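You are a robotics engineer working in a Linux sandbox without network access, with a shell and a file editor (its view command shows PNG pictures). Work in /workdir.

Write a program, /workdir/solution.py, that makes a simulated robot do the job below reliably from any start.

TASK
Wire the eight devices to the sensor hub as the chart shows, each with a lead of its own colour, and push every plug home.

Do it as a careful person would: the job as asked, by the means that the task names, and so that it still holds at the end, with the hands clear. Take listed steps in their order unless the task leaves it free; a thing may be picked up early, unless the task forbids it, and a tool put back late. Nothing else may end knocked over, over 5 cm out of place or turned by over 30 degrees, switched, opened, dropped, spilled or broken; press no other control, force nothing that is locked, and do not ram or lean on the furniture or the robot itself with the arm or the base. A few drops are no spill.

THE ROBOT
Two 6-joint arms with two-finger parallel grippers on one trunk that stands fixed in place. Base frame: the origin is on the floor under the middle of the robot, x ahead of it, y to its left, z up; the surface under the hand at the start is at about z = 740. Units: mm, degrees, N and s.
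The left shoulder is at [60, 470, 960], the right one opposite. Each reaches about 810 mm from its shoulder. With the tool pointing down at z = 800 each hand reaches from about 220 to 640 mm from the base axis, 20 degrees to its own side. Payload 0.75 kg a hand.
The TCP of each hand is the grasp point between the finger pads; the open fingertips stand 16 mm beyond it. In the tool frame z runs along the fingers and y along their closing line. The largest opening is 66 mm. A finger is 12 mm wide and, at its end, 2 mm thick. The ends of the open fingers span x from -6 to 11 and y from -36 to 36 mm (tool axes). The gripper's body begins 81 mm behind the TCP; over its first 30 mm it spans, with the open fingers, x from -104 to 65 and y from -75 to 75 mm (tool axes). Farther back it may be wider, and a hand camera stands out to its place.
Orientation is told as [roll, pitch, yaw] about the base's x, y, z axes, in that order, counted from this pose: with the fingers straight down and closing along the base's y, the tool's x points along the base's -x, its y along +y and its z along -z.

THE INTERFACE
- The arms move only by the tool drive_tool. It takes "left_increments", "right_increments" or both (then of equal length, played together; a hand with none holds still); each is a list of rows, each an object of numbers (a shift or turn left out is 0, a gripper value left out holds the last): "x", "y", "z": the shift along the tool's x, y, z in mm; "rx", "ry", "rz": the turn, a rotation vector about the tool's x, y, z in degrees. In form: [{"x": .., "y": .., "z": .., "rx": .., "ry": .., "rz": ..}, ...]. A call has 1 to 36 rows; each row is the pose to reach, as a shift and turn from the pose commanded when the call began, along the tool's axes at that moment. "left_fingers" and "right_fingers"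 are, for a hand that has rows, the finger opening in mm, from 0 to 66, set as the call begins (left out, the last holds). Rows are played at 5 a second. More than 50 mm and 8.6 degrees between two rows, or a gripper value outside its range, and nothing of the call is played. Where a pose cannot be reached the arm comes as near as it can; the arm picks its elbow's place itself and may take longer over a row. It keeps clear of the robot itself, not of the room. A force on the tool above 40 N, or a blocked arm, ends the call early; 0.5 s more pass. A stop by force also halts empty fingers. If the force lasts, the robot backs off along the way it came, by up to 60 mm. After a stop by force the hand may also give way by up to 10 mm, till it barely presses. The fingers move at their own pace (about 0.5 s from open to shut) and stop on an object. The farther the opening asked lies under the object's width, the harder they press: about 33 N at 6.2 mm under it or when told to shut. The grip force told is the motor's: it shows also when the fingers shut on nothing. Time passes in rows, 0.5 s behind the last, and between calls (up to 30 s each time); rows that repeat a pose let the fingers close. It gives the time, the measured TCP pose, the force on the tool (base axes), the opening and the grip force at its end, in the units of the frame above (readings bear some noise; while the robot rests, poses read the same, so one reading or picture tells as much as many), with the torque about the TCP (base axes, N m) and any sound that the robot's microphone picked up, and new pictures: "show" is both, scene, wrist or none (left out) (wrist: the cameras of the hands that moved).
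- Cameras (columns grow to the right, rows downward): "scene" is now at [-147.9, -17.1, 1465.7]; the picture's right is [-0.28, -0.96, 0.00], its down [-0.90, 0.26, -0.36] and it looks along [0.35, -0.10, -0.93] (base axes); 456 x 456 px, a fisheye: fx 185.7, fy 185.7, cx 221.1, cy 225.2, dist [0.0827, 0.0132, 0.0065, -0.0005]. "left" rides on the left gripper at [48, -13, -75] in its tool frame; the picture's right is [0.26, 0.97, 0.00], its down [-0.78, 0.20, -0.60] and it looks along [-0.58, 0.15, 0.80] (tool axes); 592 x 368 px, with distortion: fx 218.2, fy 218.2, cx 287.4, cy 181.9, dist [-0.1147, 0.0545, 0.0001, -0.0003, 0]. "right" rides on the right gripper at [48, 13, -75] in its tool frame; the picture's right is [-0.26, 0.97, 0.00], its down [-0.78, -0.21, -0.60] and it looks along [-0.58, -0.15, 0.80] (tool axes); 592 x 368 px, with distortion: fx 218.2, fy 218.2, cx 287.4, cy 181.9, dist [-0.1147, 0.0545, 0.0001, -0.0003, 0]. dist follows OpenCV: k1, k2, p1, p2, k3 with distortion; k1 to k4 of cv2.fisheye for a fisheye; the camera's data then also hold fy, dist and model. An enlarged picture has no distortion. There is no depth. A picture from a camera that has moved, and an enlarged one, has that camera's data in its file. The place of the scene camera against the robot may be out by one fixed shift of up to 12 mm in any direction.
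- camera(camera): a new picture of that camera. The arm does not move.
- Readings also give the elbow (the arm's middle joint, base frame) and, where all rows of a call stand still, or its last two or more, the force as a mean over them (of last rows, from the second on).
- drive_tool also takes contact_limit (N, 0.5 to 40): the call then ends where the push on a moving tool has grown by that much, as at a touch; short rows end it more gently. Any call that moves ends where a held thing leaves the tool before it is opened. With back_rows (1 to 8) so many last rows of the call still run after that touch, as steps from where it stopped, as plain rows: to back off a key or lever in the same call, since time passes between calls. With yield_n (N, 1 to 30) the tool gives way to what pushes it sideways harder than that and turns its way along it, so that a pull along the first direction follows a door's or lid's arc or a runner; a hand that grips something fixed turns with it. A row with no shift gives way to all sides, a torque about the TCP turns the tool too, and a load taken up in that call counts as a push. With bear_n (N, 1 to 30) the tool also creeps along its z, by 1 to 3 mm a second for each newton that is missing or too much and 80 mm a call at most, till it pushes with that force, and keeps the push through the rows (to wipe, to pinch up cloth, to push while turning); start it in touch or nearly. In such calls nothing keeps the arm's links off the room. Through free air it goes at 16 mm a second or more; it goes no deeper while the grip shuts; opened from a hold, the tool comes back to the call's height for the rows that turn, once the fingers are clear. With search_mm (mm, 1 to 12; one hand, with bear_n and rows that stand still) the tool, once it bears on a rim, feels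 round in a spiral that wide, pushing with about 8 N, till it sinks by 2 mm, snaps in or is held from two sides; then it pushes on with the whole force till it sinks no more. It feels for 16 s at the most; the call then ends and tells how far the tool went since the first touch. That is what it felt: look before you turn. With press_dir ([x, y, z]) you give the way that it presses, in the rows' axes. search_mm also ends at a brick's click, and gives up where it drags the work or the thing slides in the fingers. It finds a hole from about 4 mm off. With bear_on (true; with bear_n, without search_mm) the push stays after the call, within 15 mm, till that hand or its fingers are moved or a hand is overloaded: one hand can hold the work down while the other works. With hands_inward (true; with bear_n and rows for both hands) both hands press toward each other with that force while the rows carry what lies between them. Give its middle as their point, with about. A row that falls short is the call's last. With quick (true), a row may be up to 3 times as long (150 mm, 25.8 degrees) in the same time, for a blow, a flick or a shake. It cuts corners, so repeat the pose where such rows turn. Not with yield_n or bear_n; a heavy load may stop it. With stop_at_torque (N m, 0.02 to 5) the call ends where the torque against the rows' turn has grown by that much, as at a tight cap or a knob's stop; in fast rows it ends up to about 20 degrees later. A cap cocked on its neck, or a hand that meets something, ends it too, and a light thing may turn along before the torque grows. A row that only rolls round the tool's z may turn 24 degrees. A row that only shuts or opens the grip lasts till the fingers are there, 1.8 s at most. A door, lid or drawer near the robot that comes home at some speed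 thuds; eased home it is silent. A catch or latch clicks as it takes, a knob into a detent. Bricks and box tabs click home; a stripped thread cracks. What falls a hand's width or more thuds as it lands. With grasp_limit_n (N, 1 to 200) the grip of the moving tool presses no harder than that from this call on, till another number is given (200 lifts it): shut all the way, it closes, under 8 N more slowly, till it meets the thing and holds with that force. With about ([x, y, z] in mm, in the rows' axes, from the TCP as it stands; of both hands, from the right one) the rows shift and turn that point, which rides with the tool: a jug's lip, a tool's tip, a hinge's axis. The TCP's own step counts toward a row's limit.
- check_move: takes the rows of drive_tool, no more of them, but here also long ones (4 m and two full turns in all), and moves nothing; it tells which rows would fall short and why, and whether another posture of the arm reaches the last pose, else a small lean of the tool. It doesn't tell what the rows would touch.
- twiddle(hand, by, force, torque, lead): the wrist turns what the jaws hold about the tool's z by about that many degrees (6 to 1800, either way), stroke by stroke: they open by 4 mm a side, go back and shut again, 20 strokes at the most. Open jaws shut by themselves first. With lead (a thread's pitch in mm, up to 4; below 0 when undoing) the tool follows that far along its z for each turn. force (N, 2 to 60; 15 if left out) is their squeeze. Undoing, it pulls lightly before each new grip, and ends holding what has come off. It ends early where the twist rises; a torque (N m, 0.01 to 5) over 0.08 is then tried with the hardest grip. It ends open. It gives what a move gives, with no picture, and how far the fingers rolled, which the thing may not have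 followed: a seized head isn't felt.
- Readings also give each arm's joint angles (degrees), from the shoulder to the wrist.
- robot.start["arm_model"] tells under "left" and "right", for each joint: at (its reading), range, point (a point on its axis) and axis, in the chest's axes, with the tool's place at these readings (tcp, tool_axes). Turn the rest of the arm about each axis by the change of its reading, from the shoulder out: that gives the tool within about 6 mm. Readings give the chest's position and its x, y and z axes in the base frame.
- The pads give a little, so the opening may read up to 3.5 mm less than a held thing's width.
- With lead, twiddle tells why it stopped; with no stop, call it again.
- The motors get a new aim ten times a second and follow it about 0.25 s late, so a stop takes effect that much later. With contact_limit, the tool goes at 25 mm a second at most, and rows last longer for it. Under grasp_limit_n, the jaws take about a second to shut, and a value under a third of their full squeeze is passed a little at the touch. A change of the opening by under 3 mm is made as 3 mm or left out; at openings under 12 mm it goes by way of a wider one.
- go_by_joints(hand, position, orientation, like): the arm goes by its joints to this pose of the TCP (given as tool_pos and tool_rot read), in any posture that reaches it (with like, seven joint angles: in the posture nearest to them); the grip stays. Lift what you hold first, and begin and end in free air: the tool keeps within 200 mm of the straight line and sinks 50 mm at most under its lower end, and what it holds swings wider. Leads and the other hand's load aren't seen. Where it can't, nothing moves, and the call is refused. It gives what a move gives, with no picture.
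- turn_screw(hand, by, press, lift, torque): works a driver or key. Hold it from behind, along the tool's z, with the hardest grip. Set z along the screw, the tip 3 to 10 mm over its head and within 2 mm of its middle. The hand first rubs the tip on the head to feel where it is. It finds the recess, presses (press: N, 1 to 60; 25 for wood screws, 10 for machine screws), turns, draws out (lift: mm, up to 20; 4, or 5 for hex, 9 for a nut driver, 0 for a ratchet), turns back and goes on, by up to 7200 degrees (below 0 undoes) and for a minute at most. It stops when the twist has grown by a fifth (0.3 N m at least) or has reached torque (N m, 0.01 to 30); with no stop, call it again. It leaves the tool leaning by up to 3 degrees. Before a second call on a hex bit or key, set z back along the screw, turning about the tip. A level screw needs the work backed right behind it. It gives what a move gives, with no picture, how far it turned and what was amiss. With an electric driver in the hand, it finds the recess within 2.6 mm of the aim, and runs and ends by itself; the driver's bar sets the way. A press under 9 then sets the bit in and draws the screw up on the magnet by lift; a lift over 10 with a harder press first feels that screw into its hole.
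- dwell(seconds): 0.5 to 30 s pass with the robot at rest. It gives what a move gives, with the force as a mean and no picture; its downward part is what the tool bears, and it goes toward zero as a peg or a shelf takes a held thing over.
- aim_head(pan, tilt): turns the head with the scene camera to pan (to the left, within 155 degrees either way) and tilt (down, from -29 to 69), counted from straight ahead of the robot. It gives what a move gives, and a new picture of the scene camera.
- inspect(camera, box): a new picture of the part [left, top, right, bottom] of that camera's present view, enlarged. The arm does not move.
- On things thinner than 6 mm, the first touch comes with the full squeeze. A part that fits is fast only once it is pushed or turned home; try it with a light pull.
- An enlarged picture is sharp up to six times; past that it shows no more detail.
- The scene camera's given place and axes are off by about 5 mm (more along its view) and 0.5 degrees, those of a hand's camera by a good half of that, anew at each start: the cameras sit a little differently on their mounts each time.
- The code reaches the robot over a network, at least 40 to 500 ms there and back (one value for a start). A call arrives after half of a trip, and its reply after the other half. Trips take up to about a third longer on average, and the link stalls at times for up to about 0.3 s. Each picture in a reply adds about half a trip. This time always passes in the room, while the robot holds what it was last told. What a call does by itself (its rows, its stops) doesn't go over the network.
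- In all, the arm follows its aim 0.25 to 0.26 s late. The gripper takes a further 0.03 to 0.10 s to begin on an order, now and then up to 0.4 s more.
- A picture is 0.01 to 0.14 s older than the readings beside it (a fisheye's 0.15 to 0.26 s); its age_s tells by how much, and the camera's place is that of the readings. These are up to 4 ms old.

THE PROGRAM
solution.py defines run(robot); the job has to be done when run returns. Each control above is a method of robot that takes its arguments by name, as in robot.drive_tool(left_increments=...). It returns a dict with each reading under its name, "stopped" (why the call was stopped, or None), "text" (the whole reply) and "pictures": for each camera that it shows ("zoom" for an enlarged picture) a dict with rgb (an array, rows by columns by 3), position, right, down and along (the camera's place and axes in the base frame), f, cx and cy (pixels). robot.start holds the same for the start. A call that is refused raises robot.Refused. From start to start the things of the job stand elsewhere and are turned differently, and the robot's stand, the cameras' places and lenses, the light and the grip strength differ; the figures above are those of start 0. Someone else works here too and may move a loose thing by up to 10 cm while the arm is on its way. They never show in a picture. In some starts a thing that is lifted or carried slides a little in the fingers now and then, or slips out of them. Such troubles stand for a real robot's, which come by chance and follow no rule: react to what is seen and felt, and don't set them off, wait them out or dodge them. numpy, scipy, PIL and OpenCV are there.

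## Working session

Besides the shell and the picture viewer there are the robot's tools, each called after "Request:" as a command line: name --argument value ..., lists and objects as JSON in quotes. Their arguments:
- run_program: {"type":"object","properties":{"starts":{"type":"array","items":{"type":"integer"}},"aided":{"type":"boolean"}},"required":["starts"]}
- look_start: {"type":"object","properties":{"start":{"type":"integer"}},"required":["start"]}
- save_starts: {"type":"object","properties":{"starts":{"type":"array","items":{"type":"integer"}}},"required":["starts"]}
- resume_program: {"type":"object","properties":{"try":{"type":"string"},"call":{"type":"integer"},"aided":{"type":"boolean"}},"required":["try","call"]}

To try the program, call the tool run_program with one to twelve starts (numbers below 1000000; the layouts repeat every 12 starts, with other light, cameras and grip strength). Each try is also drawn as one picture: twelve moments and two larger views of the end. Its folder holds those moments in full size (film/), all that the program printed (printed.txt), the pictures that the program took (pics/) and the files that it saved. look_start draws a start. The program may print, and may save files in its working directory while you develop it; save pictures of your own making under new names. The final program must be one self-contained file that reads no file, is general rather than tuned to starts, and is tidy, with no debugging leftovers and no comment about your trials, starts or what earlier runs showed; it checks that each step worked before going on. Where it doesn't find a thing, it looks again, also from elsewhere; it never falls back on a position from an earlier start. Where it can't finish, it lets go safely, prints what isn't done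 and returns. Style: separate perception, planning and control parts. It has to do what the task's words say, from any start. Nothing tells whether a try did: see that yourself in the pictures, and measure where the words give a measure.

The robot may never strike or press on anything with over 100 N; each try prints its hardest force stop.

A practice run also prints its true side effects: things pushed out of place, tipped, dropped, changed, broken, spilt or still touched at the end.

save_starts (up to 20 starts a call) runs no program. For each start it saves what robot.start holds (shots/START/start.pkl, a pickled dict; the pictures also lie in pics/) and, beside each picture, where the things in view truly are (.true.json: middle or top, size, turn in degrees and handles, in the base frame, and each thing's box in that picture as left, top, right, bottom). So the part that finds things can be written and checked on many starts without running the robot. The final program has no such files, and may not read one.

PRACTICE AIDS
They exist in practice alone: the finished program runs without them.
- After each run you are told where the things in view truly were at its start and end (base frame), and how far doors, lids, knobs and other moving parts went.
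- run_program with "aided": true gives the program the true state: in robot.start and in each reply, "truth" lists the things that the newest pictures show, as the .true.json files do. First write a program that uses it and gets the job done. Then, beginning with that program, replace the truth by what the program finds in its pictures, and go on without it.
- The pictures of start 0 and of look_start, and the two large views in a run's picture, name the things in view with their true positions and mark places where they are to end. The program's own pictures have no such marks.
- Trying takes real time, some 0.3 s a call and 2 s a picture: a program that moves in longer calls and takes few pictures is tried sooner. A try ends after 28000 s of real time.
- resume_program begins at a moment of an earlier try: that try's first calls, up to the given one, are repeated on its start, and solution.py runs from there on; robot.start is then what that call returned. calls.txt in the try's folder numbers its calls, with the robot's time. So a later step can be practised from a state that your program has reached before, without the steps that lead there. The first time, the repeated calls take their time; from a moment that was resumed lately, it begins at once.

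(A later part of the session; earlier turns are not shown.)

```bash
cd /workdir && cat src/40_control.py
```

```text
# ======================================================================================
# Control: the arms and the head
# ======================================================================================

def between(start, goal, pace, turn_pace=7.0):
    """Poses on the straight way from start to goal, ending with the goal."""
    change = difference(goal, start)
    count = max(1, math.ceil(np.linalg.norm(change[:3]) / pace), math.ceil(np.linalg.norm(change[3:]) / turn_pace))
    return [pose(start[:3, 3] + change[:3] * k / count, turn(change[3:] * k / count) @ start[:3, :3])
            for k in range(1, count + 1)]


class Joints:
    """Commands that make up for the sag, the friction and the softness of an arm's joints."""
    SAG = np.array([0, 0.7, 0.25, 0, 0, 0])
    FRICTION = np.array([0.23, 0.15, 0.07, 0, 0, 0])
    LOADED_FRICTION = np.array([0, 0.55, 0.55, 0, 0, 0])
    STIFFNESS = np.array([1.2, 4.6, 4.5, 1.0, 2.3, 0.6])

    def __init__(self, kinematics):
        self.kinematics = kinematics
        self.trim, self.sense, self.last = np.zeros(6), np.zeros(6), None

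    def slacken(self, joints):
        """Takes it that the arm rests here, with no joint pulling either way."""
        self.sense, self.last = np.zeros(6), joints + self.trim

    def follow(self, joints):
        """Notes which way each joint turns to get here."""
        motion = joints + self.trim - self.last
        turning = np.abs(motion) > 0.02
        self.sense = np.where(turning, np.sign(motion), self.sense)
        self.last = self.last + motion * turning

    def strive(self, joints, way):
        """Takes it that each joint pulls as it does when the tool moves this way."""
        self.sense = np.sign(np.linalg.solve(self.kinematics.jacobian(joints), np.r_[way, 0, 0, 0]))

    def command(self, joints, force=np.zeros(3), point=np.zeros(3)):
        """The pose to command for these joint angles and for a force on a point, in the base frame."""
        loads = self.kinematics.loads(joints)
        _, points, axes = self.kinematics.chain(joints)
        torques = (np.cross(point - points, force) * axes).sum(1) / 1000
        friction = self.FRICTION + self.LOADED_FRICTION * np.abs(loads)
        return self.kinematics.forward(joints + self.trim - self.SAG * loads + self.sense * friction + torques / self.STIFFNESS)

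    def learn(self, joints, miss):
        """Trims the first three joints by most of what the tool missed its goal by."""
        error = np.linalg.solve(self.kinematics.jacobian(joints)[:3, :3], miss)
        self.trim[:3] = np.clip(self.trim[:3] + 0.7 * np.clip(error, -0.8, 0.8), -1.5, 1.5)


class Arm:
    """One arm with its gripper and camera, moved by true poses in the rack frame."""
    LONGEST_LEAD, FULL_SQUEEZE = 84.0, 200.0

    def __init__(self, robot, side):
        start = robot.start
        self.robot, self.side, self.sign = robot, side, 1 if side == 'left' else -1
        self.kinematics = Kinematics(start['arm_model'][side], pose(start['chest position'], np.transpose(start['chest axes'])))
        self._read(start)
        self.motors = Joints(self.kinematics)
        self.motors.slacken(self.joints)
        self.aim, self.aim_known, self.snapped = self.reading, False, False
        self.wide_view = View(start['pictures'][side])
        self.calibration = Calibration(self.kinematics, np.eye(4), inverse(self.reading) @ self.wide_view.pose)
        self.rest = pose((200, 470 * self.sign, 1000), FINGERS_DOWN)

    def _read(self, reply):
        rotation = Rotation.from_euler('xyz', reply[f'{self.side}_tool_rot'], degrees=True).as_matrix()
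        self.reading = pose(reply[f'{self.side}_tool_pos'], rotation @ FINGERS_DOWN)
        told = np.array(reply[f'{self.side}_joint angles'], float)[self.kinematics.used]
        exact = self.kinematics.solve(self.reading, told)
        self.joints = told if exact is None or np.abs(exact - told).max() > 3 else exact
        self.width = reply[f'{self.side}_gripper_width']
        self.force = np.array(reply[f'{self.side}_ft_force'])

    @property
    def tool(self):
        return self.calibration.tool(self.joints)

    def _call(self, control, **arguments):
        try:
            reply = control(**arguments)
        except self.robot.Refused as refusal:
            raise Trouble(f'the {self.side} arm refused a move ({refusal})') from refusal
        self._read(reply)
        return reply

    def _drive(self, aims, fingers=None, squeeze=FULL_SQUEEZE):
        options = {} if fingers is None else {f'{self.side}_fingers': float(fingers), 'grasp_limit_n': squeeze}
        for first in range(0, len(aims), 36):
            part = aims[first:first + 36]
            rows = [dict(zip(('x', 'y', 'z', 'rx', 'ry', 'rz'), difference(inverse(self.aim) @ aim, np.eye(4)).tolist()))
                    for aim in part]
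            reply = self._call(self.robot.drive_tool, **{f'{self.side}_increments': rows}, **options)
            self.snapped |= 'snap' in reply['text']
            self.aim, options = part[-1], {}
            if reply['stopped']:
                self.aim, self.aim_known = self.reading, False
                self.motors.slacken(self.joints)
                raise Trouble(f'the {self.side} arm was stopped ({reply["stopped"]})')

    def _joints_at(self, tool, near):
        joints = self.calibration.joints(tool, near)
        if joints is None or (joints < self.kinematics.limits[:, 0]).any() or (joints > self.kinematics.limits[:, 1]).any():
            raise Trouble(f'the {self.side} arm cannot reach a pose')
        self.motors.follow(joints)
        return joints

    def move(self, *goals, pace=40.0, fingers=None, hold=1, learn=False):
        """Goes through the goals in straight lines; gives the shift by which it missed the last.

        A move that is to learn from that miss has to end gently and in free air.
        """
        joints, tool, aims = self.joints, self.tool, [self.aim]
        for goal in goals:
            for waypoint in between(tool, goal, 30.0, 10.0):
                joints = self._joints_at(waypoint, joints)
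            aims += between(aims[-1], self.motors.command(joints), pace)
            tool = goal
        self._drive(aims[1:] + aims[-1:] * hold, fingers)
        miss = tool[:3, 3] - self.tool[:3, 3]
        if learn:
            self.motors.learn(joints, miss @ self.calibration.base[:3, :3])
        return miss

    def press(self, steps, point):
        """Plays (pose, force) steps: a point of the tool frame pushes into the rack with that force.

        The shoulder's upright joint is soft, and a command too far ahead of the tool counts as
        a blocked arm. Where that threatens, a side force takes some of the load off this joint.
        """
        to_base, aims = inverse(self.calibration.base), [self.aim]
        for tool, force in steps:
            joints = self._joints_at(tool, self.joints)
            self.motors.strive(joints, to_base[:3, 0])
            for side in np.arange(0, 14, 0.5):
                aim = self.motors.command(joints, to_base[:3, :3] @ (force, -self.sign * side, 0), apply(to_base @ tool, point))
                if np.linalg.norm(aim[:3, 3] - self.kinematics.forward(joints)[:3, 3]) < self.LONGEST_LEAD:
                    break
            aims += between(aims[-1], aim, 40.0)
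        self._drive(aims[1:] + aims[-1:])

    def relax(self, fingers=None):
        """Stays where it is without pushing any way."""
        self.motors.slacken(self.joints)
        aims = between(self.aim, self.motors.command(self.joints), 20.0, 3.0)
        self._drive(aims + aims[-1:], fingers)

    def set_fingers(self, width, squeeze=FULL_SQUEEZE):
        self._drive([self.aim] * 3, width, squeeze)

    def park(self):
        """Goes to rest beside the table, out of the head camera's way."""
        with contextlib.suppress(Trouble):
            self._drive(between(self.aim, self.rest, 45.0, 8.0))
        if not self.aim_known or np.linalg.norm(self.reading[:3, 3] - self.rest[:3, 3]) > 40:
            self._call(self.robot.go_by_joints, hand=self.side, position=self.rest[:3, 3].tolist(), orientation=[0, 0, 0],
                       like=np.insert(self.kinematics.solve(self.rest, self.kinematics.home), 2, 0.0).tolist())
        self.aim, self.aim_known = self.rest, True
        self.motors.slacken(self.joints)

    def picture(self):
        """The whole picture of the hand's camera, as the readings place it."""
        return View(self.robot.camera(camera=self.side)['pictures'][self.side])

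    def look(self, points, margin):
        """An enlarged view of these points of the rack frame."""
        wide = copy.copy(self.wide_view)
        wide.pose = self.tool @ self.calibration.mount
        return self.calibration.place(enlarge(self.robot, self.side, wide, points, margin), self.joints)


def enlarge(robot, camera, wide, points, margin):
    """An enlarged picture of what a camera's wide view shows of the points."""
    pixels, size = wide.project(points).reshape(-1, 2), np.array(wide.rgb.shape[1::-1])
    low, high = np.clip(pixels.min(0) - margin, 0, size - 20), np.clip(pixels.max(0) + margin, 20, size)
    return View(robot.inspect(camera=camera, box=[int(v) for v in (*low, *high)])['pictures']['zoom'])


class Head:
    """The head camera, which keeps its aim once it has found the rack."""
    AIMS = ((0, 50), (0, 42), (15, 50), (-15, 50), (0, 58))

    def __init__(self, robot):
        self.robot, self.wide, self.frame = robot, None, None

    def look(self, points, margin=4):
        return enlarge(self.robot, 'scene', self.wide.moved(self.frame), points, margin).moved(self.frame)

    def find_rack(self, pan, tilt):
        """Aims the head and fixes the rack frame; gives the Face and the links of the chart."""
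        self.wide = View(self.robot.aim_head(pan=pan, tilt=tilt)['pictures']['scene'])
        rough = find_hub(enlarge(self.robot, 'scene', self.wide, [(450, 350, 740), (680, -350, 840), (680, 350, 840)], 4))
        if rough is None:
            raise Trouble('the hub is not in view')
        self.frame = inverse(rough)
        views = [self.look([(0, y + dy, z) for dy in (-165, 165) for z in (20, 110)]) for y in (290, -290, 0)]
        views = [view.moved(rough) for view in views]
        self.frame = fit_head(views, rough)
        if self.frame is None:
            raise Trouble('the sockets are not in view')
        views = [view.moved(self.frame) for view in views]
        chart = [self.look([(CHART_X, y + dy, z) for dy in (-160, 160) for z in (160, 310)]) for y in (150, -150)]
        return Face(views), read_chart(chart + views)

    def base(self):
        """The robot's base frame in the rack frame, roughly."""
        rack = inverse(self.frame)
        return inverse(pose((*rack[:2, 3], TABLE_Z), turn(turn_vector(rack[:3, :3]) * Z)))

    def table(self):
        """A new map of the table, with the row of sockets."""
        return TableMap([self.look([(x, y + dy, z) for x, z in ((-325, 0), (0, 56)) for dy in (-175, 175)], 1)
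                         for y in (345, -345, 0)])


# ======================================================================================
# Control: handling the plugs
# ======================================================================================

class Hand:
    """What one arm does with plugs."""
    CARRY_Z, RELEASE_Z = 78.0, 18.0
    LIGHT_SQUEEZE = 5.0
    SIGHTING_POSES = ((-110, 380, 120, 0, 22, 0), (-75, 240, 100, -25, 25, 0), (-55, 170, 90, 0, 25, 0),
                      (-130, 60, 90, -15, 28, 0), (-65, 10, 100, 0, 25, 33), (-100, 150, 160, 0, 25, 20),
                      (-115, 230, 90, 20, 22, 0), (-60, 340, 95, 0, 22, 0))
    ENTRY = ((0, 0), (2.5, 0), (2.5, 0), (2.5, 0), (3, 3), (4, 6), (5, 9))
    PUSHES = ((14, 0), (17.5, 0), (20, 0), (22.5, 0), (25, 0), (23, 2), (23, 4), (26, 1), (27, 0))
    FIRM_PUSHES = (6, 12, 17, 21)

    def __init__(self, arm):
        self.arm, self.held, self.grip, self.sideways = arm, None, None, []

    def calibrate(self, face, base):
        """Looks at the rack from several poses to learn where the hand truly is."""
        arm, sign = self.arm, self.arm.sign
        arm.calibration = calibration = Calibration(arm.kinematics, base, arm.calibration.given_mount)
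        for x, y, z, heading, lean, roll in self.SIGHTING_POSES:
            tool = pose((x, sign * y, z), tool_rotation(sign * heading, lean, -sign * roll))
            while calibration.posture(tool)[0] > 565:
                tool = shifted(tool, 10 * sign * Y)
            arm.move(tool, hold=2)
            view = arm.picture()
            matches = face.match(calibration.place(view, arm.joints))
            if matches:
                calibration.sights.append((view, arm.joints, *matches))
                calibration.fit()
        arm.park()
        if len(calibration.sights) < 4:
            raise Trouble(f'the {arm.side} hand does not see the rack')

    def overview(self, y):
        """A map of a part of the table from the hand's camera."""
        views = []
        for x, z, lean, near, far in ((-272, 215, 0, -325, -175), (-186, 230, 15, -185, 0)):
            self.arm.move(pose((x, y, z), tool_rotation(0, lean)), hold=2)
            views.append(self.arm.look([(x, y + dy, 0) for x in (near, far) for dy in (-150, 150)], 0))
        self.arm.park()
        return TableMap(views)

    def holds(self):
        """Whether the fingers are shut on the plug, or on its cable if that is what they took."""
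        return self.held is not None and (11.5 if self.grip.overhang < 1 else 1.0) < self.arm.width < 16.5

    def _look_at(self, plug, margin, *others):
        ends = plug.at(np.array([-31.0, 30.0]))
        return self.arm.look([*(ends + 8 * Y), *(ends - 8 * Y), *others], margin)

    def _find(self, plug, colour):
        """A lying plug as measured from close by, or None. It may be some way off, or propped up on something."""
        view, flat = self._look_at(plug, 20), Plug(np.r_[plug.centre[:2], PLUG_RADIUS], direction(plug.heading))
        best = None
        for spread in ((2.5, 2.5, 1.5, 5, 2), (6, 4.5, 1.5, 11, 2), (4, 3, 5, 6, 8)):
            seen = fit_plug(view, flat, Z, spread)
            if seen.score > (best.score + 0.02 if best else 0.57) and looks_like(view, seen, colour):
                best = seen
            if best and best.score > 0.72:
                break
        return best

    def take(self, plug, colour, grip):
        """Takes hold of a plug on the table. A plug that is fetched by its cable may be hidden.

        A cable is held so lightly that a wired one, if caught with it, slips before its plug comes out.
        """
        arm, self.grip = self.arm, grip
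        tool = grip.on(plug)
        arm.move(backed(tool, 110), backed(tool, 70), backed(tool, 58), fingers=OPENING, hold=2, learn=True)
        seen = grip.overhang < 60 and self._find(plug, colour)
        if seen:
            plug.centre, plug.axis = seen.centre, seen.axis if grip.overhang < PLUG_HALF else plug.axis
        elif grip.overhang < 1:
            raise NoPlug('a plug is not where it was seen')
        tool = grip.on(plug)
        arm.move(backed(tool, 30), backed(tool, 20), learn=True)
        self._touch_down(tool)
        held = plug.moved(inverse(arm.tool))
        self._shut(Plug(held.centre * (1, 0, 1), unit(held.axis * (1, 0, 1))))
        if arm.width < 11.5:
            arm.set_fingers(0, self.LIGHT_SQUEEZE)

    def lift(self, plug):
        """Lifts the plug that was taken, after drawing it out from under whatever covers it."""
        tool = self.grip.on(plug)
        if self.grip.draw:
            plug.centre = plug.centre + self.grip.pull(plug)
            self.arm.move(shifted(tool, 6 * Z), shifted(self.grip.on(plug), 6 * Z), pace=8)
            tool = self.grip.on(plug)
        self.arm.move(backed(tool, 15), self._above(tool), pace=20)

    def drag(self, place):
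        """Drags the cable that was taken low over the table and lets go."""
        start, goal = shifted(self.arm.tool, 12 * Z), shifted(self.grip.on(place), 12 * Z)
        self.arm.move(start, shifted(goal, (start[0, 3] - goal[0, 3]) * X), goal, pace=15)
        self.let_go()

    def take_seated(self, socket, grip):
        """Takes hold of a plug that sits in a socket, but not all the way."""
        self.grip = grip
        tool = holding(grip.held(), socket_point(socket) + 0.7 * SEAT_DEPTH * X, grip.socket_roll)
        self.arm.move(backed(tool, 110), backed(tool, 45), backed(tool, 30), fingers=OPENING, hold=2, learn=True)
        self.arm.move(backed(tool, 20), backed(tool, 12), pace=10, learn=True)
        self.arm.move(tool, pace=10)
        self._shut(grip.held())

    def push(self):
        """Pushes the plug that was taken in its socket home and lets go."""
        for force in self.FIRM_PUSHES:
            self._push(force)
        self.let_go()

    def draw_out(self):
        """Pulls the plug that was taken in its socket straight out."""
        self.arm.move(shifted(self.arm.tool, -30 * X), pace=10)

    def _touch_down(self, tool):
        """Lowers the open fingers in short steps till they touch; that has to be the table, where this pose has them."""
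        arm, idle = self.arm, self.arm.force[2]
        for height in (12, 8, 4, 0, -2, -4):
            arm.move(backed(tool, height))
            if arm.force[2] > idle + 3.5:
                break
        if arm.tool[2, 3] > tool[2, 3] + 4.5:
            raise Trouble('the fingers landed on something')

    def _shut(self, held):
        self.held = held
        self.arm.set_fingers(0)
        if not self.holds():
            raise (Trouble if self.grip.overhang > 1 or self.arm.width > 1 else NoPlug)('the fingers missed a plug')

    def _above(self, tool):
        """The pose at carrying height that lies back along the fingers from a pose at the table."""
        return backed(tool, (self.CARRY_Z + self.grip.overhang / 2 - PLUG_RADIUS) / -tool[2, 2])

    def _tip(self):
        return apply(self.arm.tool, self.held.at(PLUG_HALF))

    def _carry(self, *goals):
        """Draws the lifted plug clear of the rack and takes it through the goals; gives the miss at the last."""
        clear = shifted(self.arm.tool, min(-55 - self._tip()[0], 0) * X)
        miss = self.arm.move(clear, *goals, pace=25, hold=2, learn=True)
        if not self.holds():
            raise Trouble('a plug slipped out of the fingers')
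        return np.linalg.norm(miss)

    def _sight(self, socket):
        """Measures the held plug anew; gives the hole's offset as the hand sees it.

        A plug can slide and tip between the fingers, but sideways it sits where the others did.
        """
        tool, leeway = self.arm.tool, 0.5 if len(self.sideways) > 1 else 1.0
        self.held.centre[1], self.held.axis[1] = np.median(self.sideways or [(0, 0)], 0)
        guess = self.held.moved(tool)
        view = self._look_at(guess, 5, socket_point(socket) + 10 * Z)
        near, far = (fit_plug(view, guess, np.cross(guess.axis, tool[:3, 1]), spread)
                     for spread in ((2, leeway, 1.2, 1, 2), (6, leeway, 3, 1, 7)))
        seen = far if far.score > near.score + 0.03 else near
        if seen.score > 0.45:
            self.held = seen.moved(inverse(tool))
        if seen.score > 0.62:
            self.sideways.append((self.held.centre[1], self.held.axis[1]))
        hole = find_hole(view, socket, self.held.moved(tool))
        return np.zeros(2) if hole is None else hole

    def _holds_well(self, seated):
        """Whether the plug sits so in the fingers that the hand can get to the pose that seats it."""
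        meant = self.grip.held()
        return (self.holds() and abs((self.held.centre - meant.centre) @ meant.axis) < 7 and lean_for(self.held) < self.grip.lean + 10
                and np.isfinite(strain(self.arm, seated, 590)) and not hits_rack(seated, -3))

    def seat(self, socket):
        """Brings the held plug to the socket, finds the hole, pushes the plug home and lets go."""
        arm, search = self.arm, HoleSearch()

        def at(depth, offset=(0, 0)):
            return holding(self.held, socket_point(socket) + (depth, *offset), self.grip.socket_roll)

        if self._carry(at(-55, (0, self.CARRY_Z - SOCKET_Z)), at(-34, (0, 4)), at(-24), at(-16)) > 8:
            raise Trouble('a cable holds the hand back')
        for _ in range(5):
            hole = self._sight(socket)
            aim = hole + search.best()
            if not self._holds_well(at(SEAT_DEPTH)):
                raise Trouble('a plug has shifted in the fingers')
            for depth in (-9, -5, -2.5):
                if np.abs(arm.move(at(depth, aim), learn=True)[1:]).max() < 0.5 and depth > -9:
                    break
            arm.press([(at(depth, aim), force) for depth, force in self.ENTRY], self.held.at(PLUG_HALF))
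            entry = self._tip() - socket_point(socket)
            entered = self._push_home()
            arm.relax()
            if arm.snapped:
                return self.let_go()
            if not entered:
                search.missed(entry[1:] - hole)
            arm.move(at(-22, aim), at(-15, aim), learn=True)
        raise Trouble('a plug does not go into its socket')

    def _push_home(self):
        """Pushes ever harder, at last with some rocking, till the plug is heard to snap in.

        Tells whether it had entered the hole at all.
        """
        arm, force = self.arm, self.ENTRY[-1][1]
        for wanted, rocking in self.PUSHES:
            depth = self._tip()[0]
            if arm.snapped or depth > SEAT_DEPTH + 6:
                break
            if depth < np.interp(wanted, (14, 20), (3.0, 5.7)):
                return False
            force = min(wanted, force + 35 - np.linalg.norm(arm.force))
            self._push(force, rocking)
        return True

    def _push(self, force, rocking=0.0):
        tool = holding(self.held, self._tip() + X, self.grip.socket_roll, rocking)
        self.arm.press([(tool, force)] * 2, self.held.at(PLUG_HALF))

    def let_go(self):
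        """Opens the fingers a little and draws them away."""
        arm = self.arm
        arm.relax()
        arm.set_fingers(OPENING)
        self.held = None
        arm.move(backed(arm.tool, 20), backed(arm.tool, 70), pace=20)

    def lay(self, place):
        """Brings the held plug down and lets go, with the fingers still above whatever lies there.

        A plug that dangles is trailed backwards as it comes down.
        """
        tool, trail = self.grip.on(place), 0.3 * self.grip.overhang * place.axis
        self._carry(shifted(self._above(tool), trail), shifted(tool, 35 * Z + trail / 2), shifted(tool, self.RELEASE_Z * Z))
        self.let_go()

    def abandon(self, place):
        """Ends a step that went wrong: a plug that is still in the fingers goes back to this place, if one is given."""
        with contextlib.suppress(Trouble):
            if place and self.holds() and not self.arm.snapped:
                self.arm.relax()
                return self.lay(place)
        with contextlib.suppress(Trouble):
            self.let_go()
        self.held = None
```

```bash
cd /workdir && cat src/50_job.py dev/rec.py dev/h2.py dev/st.sh
```

```text
# ======================================================================================
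# The job
# ======================================================================================

class Job:
    MOST_STEPS = 90

    def __init__(self, robot):
        self.head = Head(robot)
        self.arms = [Arm(robot, side) for side in ('left', 'right')]
        self.hands = {arm: Hand(arm) for arm in self.arms}
        self.links, self.leads, self.phantoms, self.table = [], [], [], None
        self.planner = Planner(self.arms, self.leads)

    def prepare(self):
        """Finds the rack, reads the chart and calibrates the hands; if that fails, from another aim of the head."""
        for aim in Head.AIMS:
            for arm in self.arms:
                arm.park()
            try:
                face, self.links = self.head.find_rack(*aim)
                for hand in self.hands.values():
                    hand.calibrate(face, self.head.base())
                return
            except Trouble as trouble:
                print(f'Looking again: {trouble}.')
        raise Trouble('the rack or the chart cannot be made out')

    def find_leads(self):
        for places in ((), (), (300, 0, -300), (150, -150, 380, -380)):
            self.table = self.head.table()
            for y in places:
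                self.look_closer(y)
            self.leads[:] = [lead for colour in self.table.plugs for lead in
                             LeadFinder(self.table, colour).discover(sum(link.colour == colour for link in self.links))]
            if len(self.leads) == len(self.links):
                return assign_links(self.leads, self.links)
        self.leads.clear()
        raise Trouble('the leads cannot be told apart')

    def look_closer(self, y):
        """Adds to the map the plugs that a hand's camera sees about this place."""
        with contextlib.suppress(Trouble):
            for colour, plugs in self.hands[self.arms[0 if y > 0 else 1]].overview(y).plugs.items():
                self.table.plugs[colour] += plugs

    def track_leads(self):
        for colour in self.table.plugs:
            leads = [lead for lead in self.leads if lead.colour == colour and lead.loose()]
            if leads:
                LeadFinder(self.table, colour, self.phantoms).update(leads)

    def take_stock(self):
        """Checks on the map that the seated plugs are still in their sockets, and finds the loose ones anew."""
        for lead in self.leads:
            for plug in lead.seated():
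                if plug.socket in self.table.empty_sockets:
                    self.unseat(lead, plug)
        self.track_leads()

    @staticmethod
    def unseat(lead, plug):
        print(f'A plug of {lead.link} has come out.')
        plug.socket, plug.centre, lead.roam = None, plug.centre - 60 * X, 150.0

    def next_step(self):
        """The next step; a lead whose plugs cannot be made out is looked for from nearer, then put off."""
        while not (step := self.planner.mending(self.table)) and self.planner.queue():
            lead = self.planner.queue()[0]
            last_seen = np.clip(lead.loose()[0].centre[1], -380, 380)
            for y in (None, last_seen, (lead.link.device + lead.link.port) / 2):
                if y is not None:
                    self.look_closer(y)
                    self.track_leads()
                if step := self.planner.next_step(self.table):
                    return step
            lead.failures += Planner.PATIENCE
            lead.roam = 150.0
            self.table = self.head.table()
            self.take_stock()
        return step

    @staticmethod
    def carry_out(step, hand):
        if step.plug.socket is None:
            hand.take(step.plug, step.lead.colour, step.grip)
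        else:
            hand.take_seated(step.socket, step.grip)
        if step.action == 'push':
            hand.push()
        elif step.action == 'reseat':
            hand.draw_out()
            hand.seat(step.socket)
        elif step.action == 'seat':
            hand.lift(step.plug)
            hand.seat(step.socket)
        elif step.action == 'lay':
            hand.lift(step.plug)
            hand.lay(step.place)
            step.plug.centre, step.plug.axis = step.place.centre, step.place.axis
        else:
            hand.drag(step.place)

    def perform(self, step):
        """Carries out a step, then looks at what came of it."""
        lead, plug, hand = step.lead, step.plug, self.hands[step.grip.arm]
        self.planner.note(step)
        hand.arm.snapped, lead.roam = False, 50.0
        try:
            self.carry_out(step, hand)
        except Trouble as trouble:
            print(f'Trying again: {trouble}.')
            lead.failures += 1
            self.planner.setbacks.append((plug.frame @ step.grip.spot)[:3, 3])
            if isinstance(trouble, NoPlug):
                self.phantoms.append(plug.centre)
                if plug.socket is not None:
                    self.unseat(lead, plug)
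            hand.abandon(plug if step.action in ('seat', 'lay') else None)
        hand.arm.park()
        self.table = self.head.table()
        if step.action == 'seat' and (hand.arm.snapped or self.table.holds_plug(step.socket)):
            lead.plugs[lead.plugs.index(plug)] = Plug.seated(step.socket)
        self.take_stock()

    def work(self):
        self.prepare()
        self.find_leads()
        for _ in range(self.MOST_STEPS):
            step = self.next_step()
            if step is None:
                return
            self.perform(step)

    def report(self):
        unfinished = [lead for lead, _, _ in self.planner.standing_out(self.table, Planner.COME_LOOSE)] if self.leads else []
        done = [lead.link for lead in self.leads if not lead.loose() and lead not in unfinished]
        for link in self.links:
            if link not in done:
                print(f'Not done: {link}.')
        print(f'{len(done)} of {len(DEVICE_Y)} devices are wired.')


def run(robot):
    job = Job(robot)
    try:
        job.work()
    except Trouble as trouble:
        print(f'Giving up: {trouble}.')
    job.report()


import pickle, time, traceback, random
np.set_printoptions(suppress=True,linewidth=200,precision=2)
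class Rec:
    def __init__(s,robot): s._r=robot; s.start=robot.start; s.Refused=robot.Refused; s.n=0; s.clock=0; s.last=robot.start; s.log=[]
    def __getattr__(s,n):
        f=getattr(s._r,n)
        def g(**k):
            r=f(**k); s.n+=1; s.clock=r.get('clock',s.clock)
            if 'left_tool_pos' in r: s.last=r
            s.log.append((n,k,{a:b for a,b in r.items() if a not in('pictures','arm_model')}))
            h=[l for l in r.get('text','').split('\n') if 'heard' in l]
            if h or r.get('stopped'): note('   !',h,r.get('stopped'))
            return r
        return g
G={}
def note(*a):
    if 'out' not in G: G['out']=open('out.txt','w')
    print(G['robot'].n,'%.0fs'%G['robot'].clock,*a,file=G['out'],flush=True)
def keep(tag,**k):
    if 'data' not in G: G['data']=open('data.pkl','wb')
    pickle.dump(dict(tag=tag,n=G['robot'].n,**k),G['data']); G['data'].flush()
def pv(v): return dict(v.__dict__,rgb=cv2.imencode('.png',v.rgb)[1])
def pl(p): return (p.centre,p.axis,p.score,p.socket)
def ps(p): return '(%.0f,%.0f,%.0f h%.0f s%.2f)'%(*p.centre,p.heading,p.score) if p.socket is None else '[%d]'%p.socket
def pleads(L): return [dict(colour=l.colour,plugs=[pl(p) for p in l.plugs],link=l.link and (l.link.device,l.link.port),cable=l.cable,roam=l.roam,failures=l.failures) for l in L]
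def hook(owner,name,before=None,after=None):
    d=owner if isinstance(owner,dict) else None; f=d[name] if d else getattr(owner,name)
    def g(*a,**k):
        if before: before(*a,**k)
        r=f(*a,**k)
        if after: after(r,*a,**k)
        return r
    if d: d[name]=g
    else: setattr(owner,name,g)
def _fit(r,v,g,up,sp): keep('fit',view=pv(v),guess=pl(g),up=up,spread=sp,result=pl(r),truth=G['robot'].last.get('truth')); note('  fit',r.centre-g.centre,np.degrees(r.axis-g.axis),'z %.1f score %.2f'%(r.centre[2],r.score))
hook(globals(),'fit_plug',after=_fit)
hook(globals(),'find_hole',after=lambda r,v,y,p:note('  hole',r,'tip',p.at(27.5)-socket_point(y)))
hook(TableMap,'__init__',before=lambda s,views:keep('table',truth=[r.get('truth') for _,_,r in G['robot'].log[-3:]],views=[pv(v) for v in views],leads=pleads(G['job'].leads)))
def _leads(r,job,*a,**k):
    keep('leads',leads=pleads(job.leads))
    note('leads',' | '.join('%d:'%(DEVICE_Y.index(l.link.device)+1)+' '.join(map(ps,l.plugs))+(' ?' if l.cable is None else '') for l in sorted(job.leads,key=lambda l:-l.link.device) if l.loose()))
hook(Job,'track_leads',after=_leads); hook(Job,'find_leads',after=_leads); hook(Job,'look_closer',before=lambda j,y:note('CLOSER',y))
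hook(Job,'__init__',before=lambda s,r:G.update(job=s))
hook(Hand,'calibrate',after=lambda r,h,*a:note('calibrated',[len(s[2]) for s in h.arm.calibration.sights],h.arm.calibration.values))
def _step(j,s):
    g=s.grip; note('STEP',s.action,DEVICE_Y.index(s.lead.link.device)+1,g.arm.side,ps(s.plug),'->',s.socket if s.place is None else ps(s.place),'spot %.0f draw %.0f lean %d roll %d/%d hazard %.1f cost %.1f'%(g.overhang*np.sign(g.spot[0,3]),g.draw,g.lean,g.roll,g.socket_roll,g.hazard,g.cost))
hook(Job,'perform',before=_step)
hook(Hand,'take',after=lambda r,h,*a:note('  width',h.arm.width,G['robot'].last[h.arm.side+'_grasp_force']))
hook(Planner,'standing_out',after=lambda r,p,t,l:r and note('OUT',[(q.socket,round(d,1)) for _,q,d in r]))
hook(Hand,'_sight',after=lambda r,h,*a:note('  held dlean %.1f'%(lean_for(h.held)-h.grip.lean),h.held.centre-h.grip.held().centre))
hook(Hand,'seat',after=lambda r,h,*a:note('SEATED'))
def _F(a): return np.array(G['robot'].last[a.side+'_ft_force'])
hook(Arm,'move',after=lambda r,a,*g,**k:note('    move',g[-1][:3,3],'miss',r,'F',_F(a),'trim',a.motors.trim[:3],'j4 %.0f'%a.joints[4]))
hook(Arm,'press',after=lambda r,a,st,pt:note('    press',st[-1][1],'tip',apply(a.tool,pt),'F',_F(a),'lead %.0f'%np.linalg.norm(a.aim[:3,3]-a.reading[:3,3])))
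hook(Trouble,'__init__',before=lambda s,*a:note('TROUBLE',*a))
Job.MOST_STEPS=70
_run=run
def run(robot):
    G['robot']=robot=Rec(robot)
    try: _run(robot)
    except Exception: note(traceback.format_exc()); raise
    finally: keep('log',log=robot.log,start={k:v for k,v in robot.start.items() if k!='pictures'}); note('END')
exec(open('dev/lg.py').read())
import time,multiprocessing as mp
D=pickle.load(open('/tmp/close.pkl','rb'))
def propped(plug,eye,pitch):
    sin,cos=math.sin(math.radians(pitch)),math.cos(math.radians(pitch))
    z=max(PLUG_RADIUS,PLUG_HALF*sin+4.3*cos)
    sight=plug.centre-eye; centre=eye+sight*(z-eye[2])/sight[2]
    drop=sight*sin/-sight[2]; c=drop@plug.axis
    return Plug(centre,drop+plug.axis*(math.sqrt(c*c+1-drop@drop)-c))
def work(d):
    v=unpv(d['view']); g=Plug(*d['guess'][:2]); t=time.time(); R=[]
    for pitch,sp in ((0,(2.5,2.5,1.5,5,2)),(0,(6,4.5,1.5,11,2)),(0,(4,3,5,6,8)),(12,(4,3,1.5,6,3)),(22,(4,3,1.5,6,3)),(32,(4,3,1.5,6,3))):
        r=fit_plug(v,propped(g,d['eye'],pitch),Z,sp); R.append((r.score,*r.centre,r.heading,-np.degrees(np.arcsin(r.axis[2])),looks_like(v,r,d['colour'])))
    return np.array(R,float),time.time()-t
if __name__=='__main__':
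    with mp.Pool(2) as p: out=p.map(work,D)
    pickle.dump(out,open('/tmp/close_out.pkl','wb')); print(np.mean([o[1] for o in out]))
#!/bin/bash
# st.sh run start: steps (numbered as the table maps before them) and troubles
grep -E "STEP|TROUBLE|pop|CLOSER|Traceback|CHECK" runs/$1_start$2/out.txt | sed -E 's/the commanded pose.*//; s/\(stopped in //; s/the force on the tool passed its limit at/F/; s/\(the readings.*//; s/ s1.00//; s/,7 h/ h/g; s/spot 0 draw 0 //; s/ hazard/ hz/; s/ lean / l/; s/ roll / r/; s/ cost / c/; s/ [0-9]+s / /; s/STEP //; s/left \(/L(/; s/right \(/R(/' | awk '{ if ($0 ~ /->/) printf "#%d %s\n", n++, $0; else print "     " $0}' | cut -c1-130
```

```bash
cd /workdir && ls runs | tail -15; cat dev/b4.py dev/b5.py dev/lg.py dev/mock2.py; bash dev/st.sh 024 42
```

```text
023_start50
023_start52
023_start53
024_start42
024_start43
024_start44
024_start45
024_start46
024_start47
024_start48
024_start49
024_start50
024_start51
024_start52
024_start53
exec(open('dev/lg.py').read())
import sys
def topview(views,step=1.25):
    g=Grid.level(-135,0,165,480,step,PLUG_RADIUS); f=Grid(g.point(-.25,-.25),g.down/2,g.right/2,2*np.array(g.shape))
    im=cv2.resize(mosaic(views,f)[0],g.shape[::-1],interpolation=cv2.INTER_AREA)
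    return g,np.clip(255*(im/min(255,np.percentile(im,99.7)))**0.8,0,255).astype(np.uint8)[...,::-1].copy()
if __name__=='__main__':
    E=[e for e in load(sys.argv[1]) if e['tag']=='table']
    ims=[]
    for k in map(int,sys.argv[2].split(',')):
        if k>=len(E): continue
        g,im=topview([unpv(v) for v in E[k]['views']]); cv2.putText(im,'%d call %d'%(k,E[k]['n']),(5,255),0,.5,(0,255,0)); ims.append(im)
    if len(ims)%2: ims.append(ims[0]*0)
    cv2.imwrite('/tmp/m.png',np.vstack([np.hstack(ims[i:i+2]) for i in range(0,len(ims),2)])); print(len(E))
# b5.py RUN index starts...: one table map of each start
exec(open('dev/b4.py').read().split("if __name__")[0])
ims=[]
for s in sys.argv[3:]:
    E=[e for e in load(f'runs/{sys.argv[1]}_start{s}') if e['tag']=='table']; k=int(sys.argv[2]); k=min(k,len(E)-1)
    g=Grid.level(-150,0,175,520,1.4,PLUG_RADIUS); f=Grid(g.point(-.25,-.25),g.down/2,g.right/2,2*np.array(g.shape))
    im=cv2.resize(mosaic([unpv(v) for v in E[k]['views']],f)[0],g.shape[::-1],interpolation=cv2.INTER_AREA)
    im=np.clip(255*(im/min(255,np.percentile(im,99.7)))**0.8,0,255).astype(np.uint8)[...,::-1].copy()
    cv2.putText(im,'%s #%d'%(s,k),(5,240),0,.5,(0,255,0)); ims.append(im)
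if len(ims)%2: ims.append(ims[0]*0)
cv2.imwrite('/tmp/m.png',np.vstack([np.hstack(ims[i:i+2]) for i in range(0,len(ims),2)]))
import pickle,sys,numpy as np
exec(open('/tmp/sol.py').read())
np.set_printoptions(suppress=True,linewidth=200,precision=2)
def load(d):
    out=[]
    with open(d+'/data.pkl','rb') as f:
        while True:
            try: out.append(pickle.load(f))
            except EOFError: break
    return out
def reading(r,side): return pose(r[side+'_tool_pos'],Rotation.from_euler('xyz',r[side+'_tool_rot'],degrees=True).as_matrix()@FINGERS_DOWN)
def unpv(d):
    v=View.__new__(View); v.__dict__.update(d); v.rgb=cv2.imdecode(d['rgb'],1); return v
def aims(L):
    st=L['start']; aim={s:reading(st,s) for s in('left','right')}
    for n,(name,k,r) in enumerate(L['log'],1):
        if name=='go_by_joints': aim[k['hand']]=pose(k['position'],FINGERS_DOWN)
        if name=='drive_tool':
            s='left' if 'left_increments' in k else 'right'
            row=k[s+'_increments'][-1]; aim[s]=aim[s]@small_pose(np.array([row.get(c,0) for c in('x','y','z','rx','ry','rz')]))
            yield n,s,aim[s],r,k
            if r['stopped']: aim[s]=reading(r,s)
exec(open('dev/mock.py').read().split("if __name__")[0])
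from scipy.interpolate import CubicHermiteSpline
class FakeTable:
    def __init__(s,leads):
        s.eye=np.array([-650,20,740.]); pts=[]; s.empty_sockets=set(); s.plugs={}
        for l in leads:
            a,b=l.plugs; A,B=a.at(-27.5),b.at(-27.5)
            for m in np.arange(100,1500,10):
                c=CubicHermiteSpline([0,1],[A,B],[-a.axis*m,b.axis*m])(np.linspace(0,1,300)); L=np.r_[0,np.cumsum(np.linalg.norm(np.diff(c,axis=0),axis=1))]
                if L[-1]>408: break
            t=np.arange(4,L[-1]-2,4.); c=np.c_[[np.interp(t,L,c[:,k]) for k in range(3)]].T
            c[:,2]=np.maximum(np.interp(t,[0,170],[a.centre[2],3]),np.interp(L[-1]-t,[0,170],[b.centre[2],3])); l.cable=s.at_height(c)
            pts+=[l.cable+d for d in (0,1.5*Y,-1.5*Y,2*X)]
            for p in l.loose(): pts+=[p.at(np.arange(-20,20,1.5))+direction(p.heading+90)*d for d in(-7,-3,0,3,7)]
        s.things=np.vstack(pts); s.things=s.things[s.things[:,0]<-14]
    at_height=TableMap.at_height
    def protrusions(s,y): return np.array([2.0*(job.planner.tries['push',q]==0) for q in y])
    def holds_plug(s,y): return False
    def upper_plug(s,l): return l.plugs[0]
sol.fit_plug=lambda v,g,*a:Plug(g.centre,g.axis,.8); sol.find_hole=lambda *a:np.zeros(2); sol.looks_like=lambda *a:True
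Arm.look=lambda s,*a:None
Head.table=lambda s:FakeTable(job.leads); Job.prepare=lambda s:None; Job.find_leads=lambda s:(setattr(s,'table',s.head.table()),s.take_stock()); Job.look_closer=lambda s,y:print('CLOSER',y)
w=Job.perform
def perform(s,st):
    g=st.grip; R.minb=99; R.maxj=0; y=st.plug.centre[1]; w(s,st)
    print('%s %s%d/%d/%d h%.0f c%.0f b%.0f'%('%s%d'%(st.action,st.socket) if st.place is None else '%s%d>%d,%d@%d'%(st.action,y,*st.place.centre[:2],g.overhang),g.arm.side[0].upper(),g.lean,abs(g.roll),abs(g.socket_roll),g.hazard,g.cost,R.minb),end='; ')
Job.perform=perform
for n in range(int(sys.argv[1]),int(sys.argv[2])):
    R,job,base=make(n); job.planner.leads=job.leads; t=time.time(); print('\nlayout',n); job.work(); job.report(); print(R.rows,R.calls,'%.0fs'%(time.time()-t))
#0 48 lay 1 L(-126,386 h-11 s0.86) -> (-110,452 h7) l10 r0/0 hz 0.0 c0.1
#1 66 lay 1 L(-112,354 h-11 s0.88) -> (-100,412 h3) l10 r0/0 hz 0.0 c0.3
#2 84 drag 2 L(-144,296 h9 s0.84) -> (-143,362 h-3) spot -143 draw 0 l0 r0/0 hz 0.0 c2.0
#3 101 lay 2 L(-144,314 h-22 s0.78) -> (-100,368 h5) l10 r0/0 hz 0.0 c0.2
#4 119 lay 2 L(-129,260 h-21 s0.84) -> (-110,324 h-5) l10 r0/0 hz 0.0 c0.0
#5 138 drag 3 L(-81,210 h9 s0.82) -> (-110,298 h9) spot -175 draw 0 l0 r0/0 hz 0.0 c0.0
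#6 155 lay 3 L(-111,232 h-22 s0.82) -> (-100,280 h3) l10 r0/0 hz 0.0 c0.2
#7 172 lay 3 L(-96,200 h-10 s0.90) -> (-90,236 h3) l10 r0/0 hz 0.0 c0.4
#8 191 drag 8 R(-92,-344 h-29 s0.83) -> (-119,-461 h-15) spot -175 draw 0 l0 r0/0 hz 0.0 c0.3
#9 207 lay 8 R(-118,-364 h20 s0.85) -> (-110,-436 h-3) l10 r0/0 hz 0.0 c0.2
#10 224 lay 8 R(-116,-338 h12 s0.83) -> (-110,-396 h-2) l10 r0/0 hz 0.0 c0.3
#11 241 drag 7 R(-180,-252 h-30 s0.85) -> (-166,-379 h-4) spot -119 draw 0 l0 r0/0 hz 0.0 c3.5
#12 257 lay 7 R(-172,-272 h30 s0.81) -> (-110,-352 h-8) l10 r0/0 hz 0.9 c1.0
#13 274 lay 7 R(-160,-236 h30 s0.80) -> (-110,-308 h11) l10 r0/0 hz 0.0 c0.0
     283 TROUBLE the right arm was stopped row 1 (right hand): F 40 N 
#14 293 lay 7 R(-154,-234 h31 s0.83) -> (-90,-372 h-7) spot -22 draw 0 l10 r0/0 hz 0.0 c2.4
#15 312 lay 7 R(-86,-350 h-0 s0.76) -> (-100,-256 h24) l10 r0/0 hz 0.0 c0.1
#16 330 lay 7 R(-94,-300 h22 s0.81) -> (-80,-352 h2) spot -9 draw 0 l10 r0/0 hz 0.0 c1.5
#17 348 drag 7 R(-81,-271 h12 s0.81) -> (-110,-320 h-4) spot -175 draw 0 l0 r0/0 hz 0.0 c1.5
#18 364 lay 7 R(-105,-300 h13 s0.72) -> (-100,-352 h-2) l10 r0/0 hz 0.0 c0.2
#19 382 drag 6 R(-82,-157 h-9 s0.86) -> (-112,-135 h-2) spot -175 draw 0 l0 r0/0 hz 0.0 c0.0
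#20 399 drag 5 R(-70,-20 h11 s0.80) -> (-104,-66 h-4) spot -175 draw 0 l0 r0/0 hz 0.0 c0.0
#21 416 seat 4 L(-150,124 h-32 s0.76) -> 195.0 l25 r0/0 hz 0.0 c0.0
#22 441 lay 4 L(-182,50 h-70 s0.84) -> (-60,156 h-28) spot 11 draw 0 l18 r0/0 hz 0.1 c6.8
#23 459 seat 4 L(-60,149 h-20 s0.85) -> 126.0 l25 r0/-8 hz 0.0 c0.1
#24 488 drag 3 L(-36,310 h31 s0.88) -> (-188,382 h65) spot -161 draw 0 l10 r0/0 hz 0.4 c0.4
#25 504 seat 6 R(-102,-134 h-0 s0.83) -> -265.0 l25 r0/0 hz 0.0 c0.0
#26 532 seat 6 R(-96,-104 h39 s0.82) -> -126.0 l22 r0/0 hz 0.0 c0.1
#27 560 seat 5 R(-100,-25 h10 s0.75) -> -195.0 l25 r0/0 hz 1.4 c1.4
     565 TROUBLE the fingers landed on something
#28 572 lay 5 R(-100,-25 h10 s0.77) -> (-100,-196 h-34) spot -22 draw 0 l10 r0/0 hz 0.0 c1.8
#29 592 drag 5 R(-93,-182 h-20 s0.83) -> (-112,-158 h-12) spot -175 draw 0 l0 r0/0 hz 0.0 c0.0
#30 608 seat 5 R(-114,-30 h20 s0.80) -> 54.0 l25 r0/35 hz 0.0 c2.4
#31 637 seat 5 R(-132,-192 h-51 s0.84) -> -195.0 l25 r0/0 hz 0.0 c0.0
#32 663 lay 3 L(-132,227 h10 s0.53) -> (-110,264 h22) spot -22 draw 0 l26 r0/0 hz 1.7 c4.1
#33 681 lay 3 L(-130,216 h-18 s0.77) -> (-100,280 h12) spot -107 draw 134 l10 r0/0 hz 0.0 c8.6
     696 TROUBLE the left arm was stopped row 4 (left hand): F 40 N 
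#34 704 push 4 left [195] -> 195.0 l25 r0/0 hz 0.0 c0.0
#35 719 seat 3 L(-75,59 h-62 s0.78) -> -18.0 spot 0 draw 34 l28 r0/-35 hz 2.2 c7.9
#36 745 lay 3 L(-148,124 h-101 s0.56) -> (-110,264 h50) spot -44 draw 74 l10 r0/0 hz 8.0 c12.2
     751 TROUBLE the fingers landed on something
#37 758 seat 3 L(-106,113 h-71 s0.81) -> 265.0 l25 r0/0 hz 8.0 c8.0
     766 TROUBLE the fingers missed a plug
#38 773 lay 3 L(-81,84 h-62 s0.81) -> (-110,264 h50) spot 11 draw 10 l18 r0/0 hz 1.5 c3.1
#39 793 lay 3 L(-104,126 h-40 s0.78) -> (-120,264 h50) spot -44 draw 74 l10 r0/0 hz 8.0 c12.2
     804    ! ['heard: pop'] None
#40 813 seat 4 L(-42,130 h1 s0.49) -> 195.0 spot 0 draw 34 l25 r0/0 hz 0.0 c0.9
     815 TROUBLE a plug is not where it was seen
     822 CLOSER 129.5
#41 827 seat 4 L(-38,244 h18 s0.59) -> 195.0 l32 r0/0 hz 0.0 c1.0
#42 855 seat 3 L(-124,143 h-20 s0.81) -> 265.0 l25 r0/0 hz 8.0 c8.0
     886 TROUBLE a plug has shifted in the fingers
#43 895 lay 7 R(-81,-271 h10 s0.60) -> (-80,-328 h-8) spot -44 draw 38 l10 r0/0 hz 0.0 c4.5
#44 914 seat 7 R(-68,-330 h-2 s0.76) -> -54.0 l19 r0/8 hz 0.0 c0.8
#45 940 seat 7 R(-92,-326 h-59 s0.78) -> -335.0 l25 r0/0 hz 0.0 c0.0
#46 966 seat 2 L(-106,323 h-0 s0.87) -> 18.0 l25 r0/-35 hz 0.0 c2.6
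#47 992 lay 2 L(-30,224 h40 s0.86) -> (-120,336 h50) spot -91 draw 122 l34 r0/0 hz 5.2 c13.5
     996 TROUBLE the fingers landed on something
#48 1003 lay 2 L(-54,200 h41 s0.74) -> (-110,336 h50) spot -111 draw 142 l26 r8/0 hz 0.3 c10.5
#49 1023 seat 2 L(-162,182 h-161 s0.73) -> 335.0 spot 0 draw 18 l25 r0/0 hz 12.0 c12.5
     1032 TROUBLE the fingers missed a plug
#50 1039 lay 2 L(-164,160 h149 s0.57) -> (-120,336 h50) spot -56 draw 142 l10 r0/0 hz 8.0 c14.2
     1049    ! ['heard: pop'] None
#51 1058 push 2 right [18] -> 18.0 l28 r0/23 hz 0.0 c1.2
#52 1073 lay 4 L(-44,148 h-10 s0.63) -> (-60,196 h-14) spot -9 draw 0 l18 r0/0 hz 0.2 c5.3
     1078 TROUBLE the fingers landed on something
#53 1085 lay 4 L(-39,138 h-22 s0.62) -> (-60,192 h-16) spot -22 draw 38 l18 r0/0 hz 0.4 c7.9
#54 1105 seat 4 L(-57,192 h10 s0.81) -> 195.0 l25 r8/0 hz 0.0 c1.8
#55 1132 lay 2 L(-132,251 h117 s0.73) -> (-110,336 h50) spot 11 draw 0 l10 r0/0 hz 0.0 c1.2
#56 1150 seat 2 L(-105,293 h71 s0.83) -> 335.0 l25 r0/0 hz 0.0 c0.0
#57 1176 seat 8 R(-105,-404 h-11 s0.80) -> -90.0 l16 r0/8 hz 0.0 c1.4
#58 1204 seat 8 R(-76,-394 h-61 s0.81) -> -405.0 l25 r0/8 hz 0.0 c0.3
#59 1231 seat 1 L(-98,398 h9 s0.80) -> 90.0 l22 r0/-16 hz 0.0 c1.0
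#60 1257 seat 1 L(-99,401 h70 s0.88) -> 405.0 l25 r0/0 hz 0.0 c0.0
#61 1284 seat 3 L(-158,-28 h-110 s0.56) -> 265.0 spot 0 draw 22 l28 r8/0 hz 12.0 c14.8
     1286 TROUBLE a plug is not where it was seen
#62 1293 lay 3 L(-154,-19 h71 s0.54) -> (-190,268 h50) spot -67 draw 122 l18 r0/0 hz 8.0 c17.5
     1305    ! ['heard: pop'] None
#63 1313 seat 3 L(-174,82 h-70 s0.86) -> -18.0 l28 r0/-35 hz 0.0 c4.8
#64 1340 lay 3 L(-165,158 h0 s0.86) -> (-200,264 h50) spot -43 draw 50 l10 r0/0 hz 0.0 c6.0
#65 1360 lay 3 L(-189,230 h50 s0.85) -> (-190,268 h50) spot -53 draw 62 l10 r0/0 hz 0.0 c6.2
     1371 TROUBLE the left arm was stopped row 5 (left hand): the held thing left the tool; 
#66 1379 lay 3 L(-186,185 h40 s0.88) -> (-200,264 h50) spot -22 draw 50 l10 r0/0 hz 0.0 c5.3
#67 1398 seat 3 L(-195,240 h50 s0.89) -> 265.0 l25 r0/0 hz 8.0 c8.0
```

```bash
cd /workdir && python dev/b5.py 024 0 42 43 44 45 46 47 48 49 50 51 52 53
```

```text
(no output)
```

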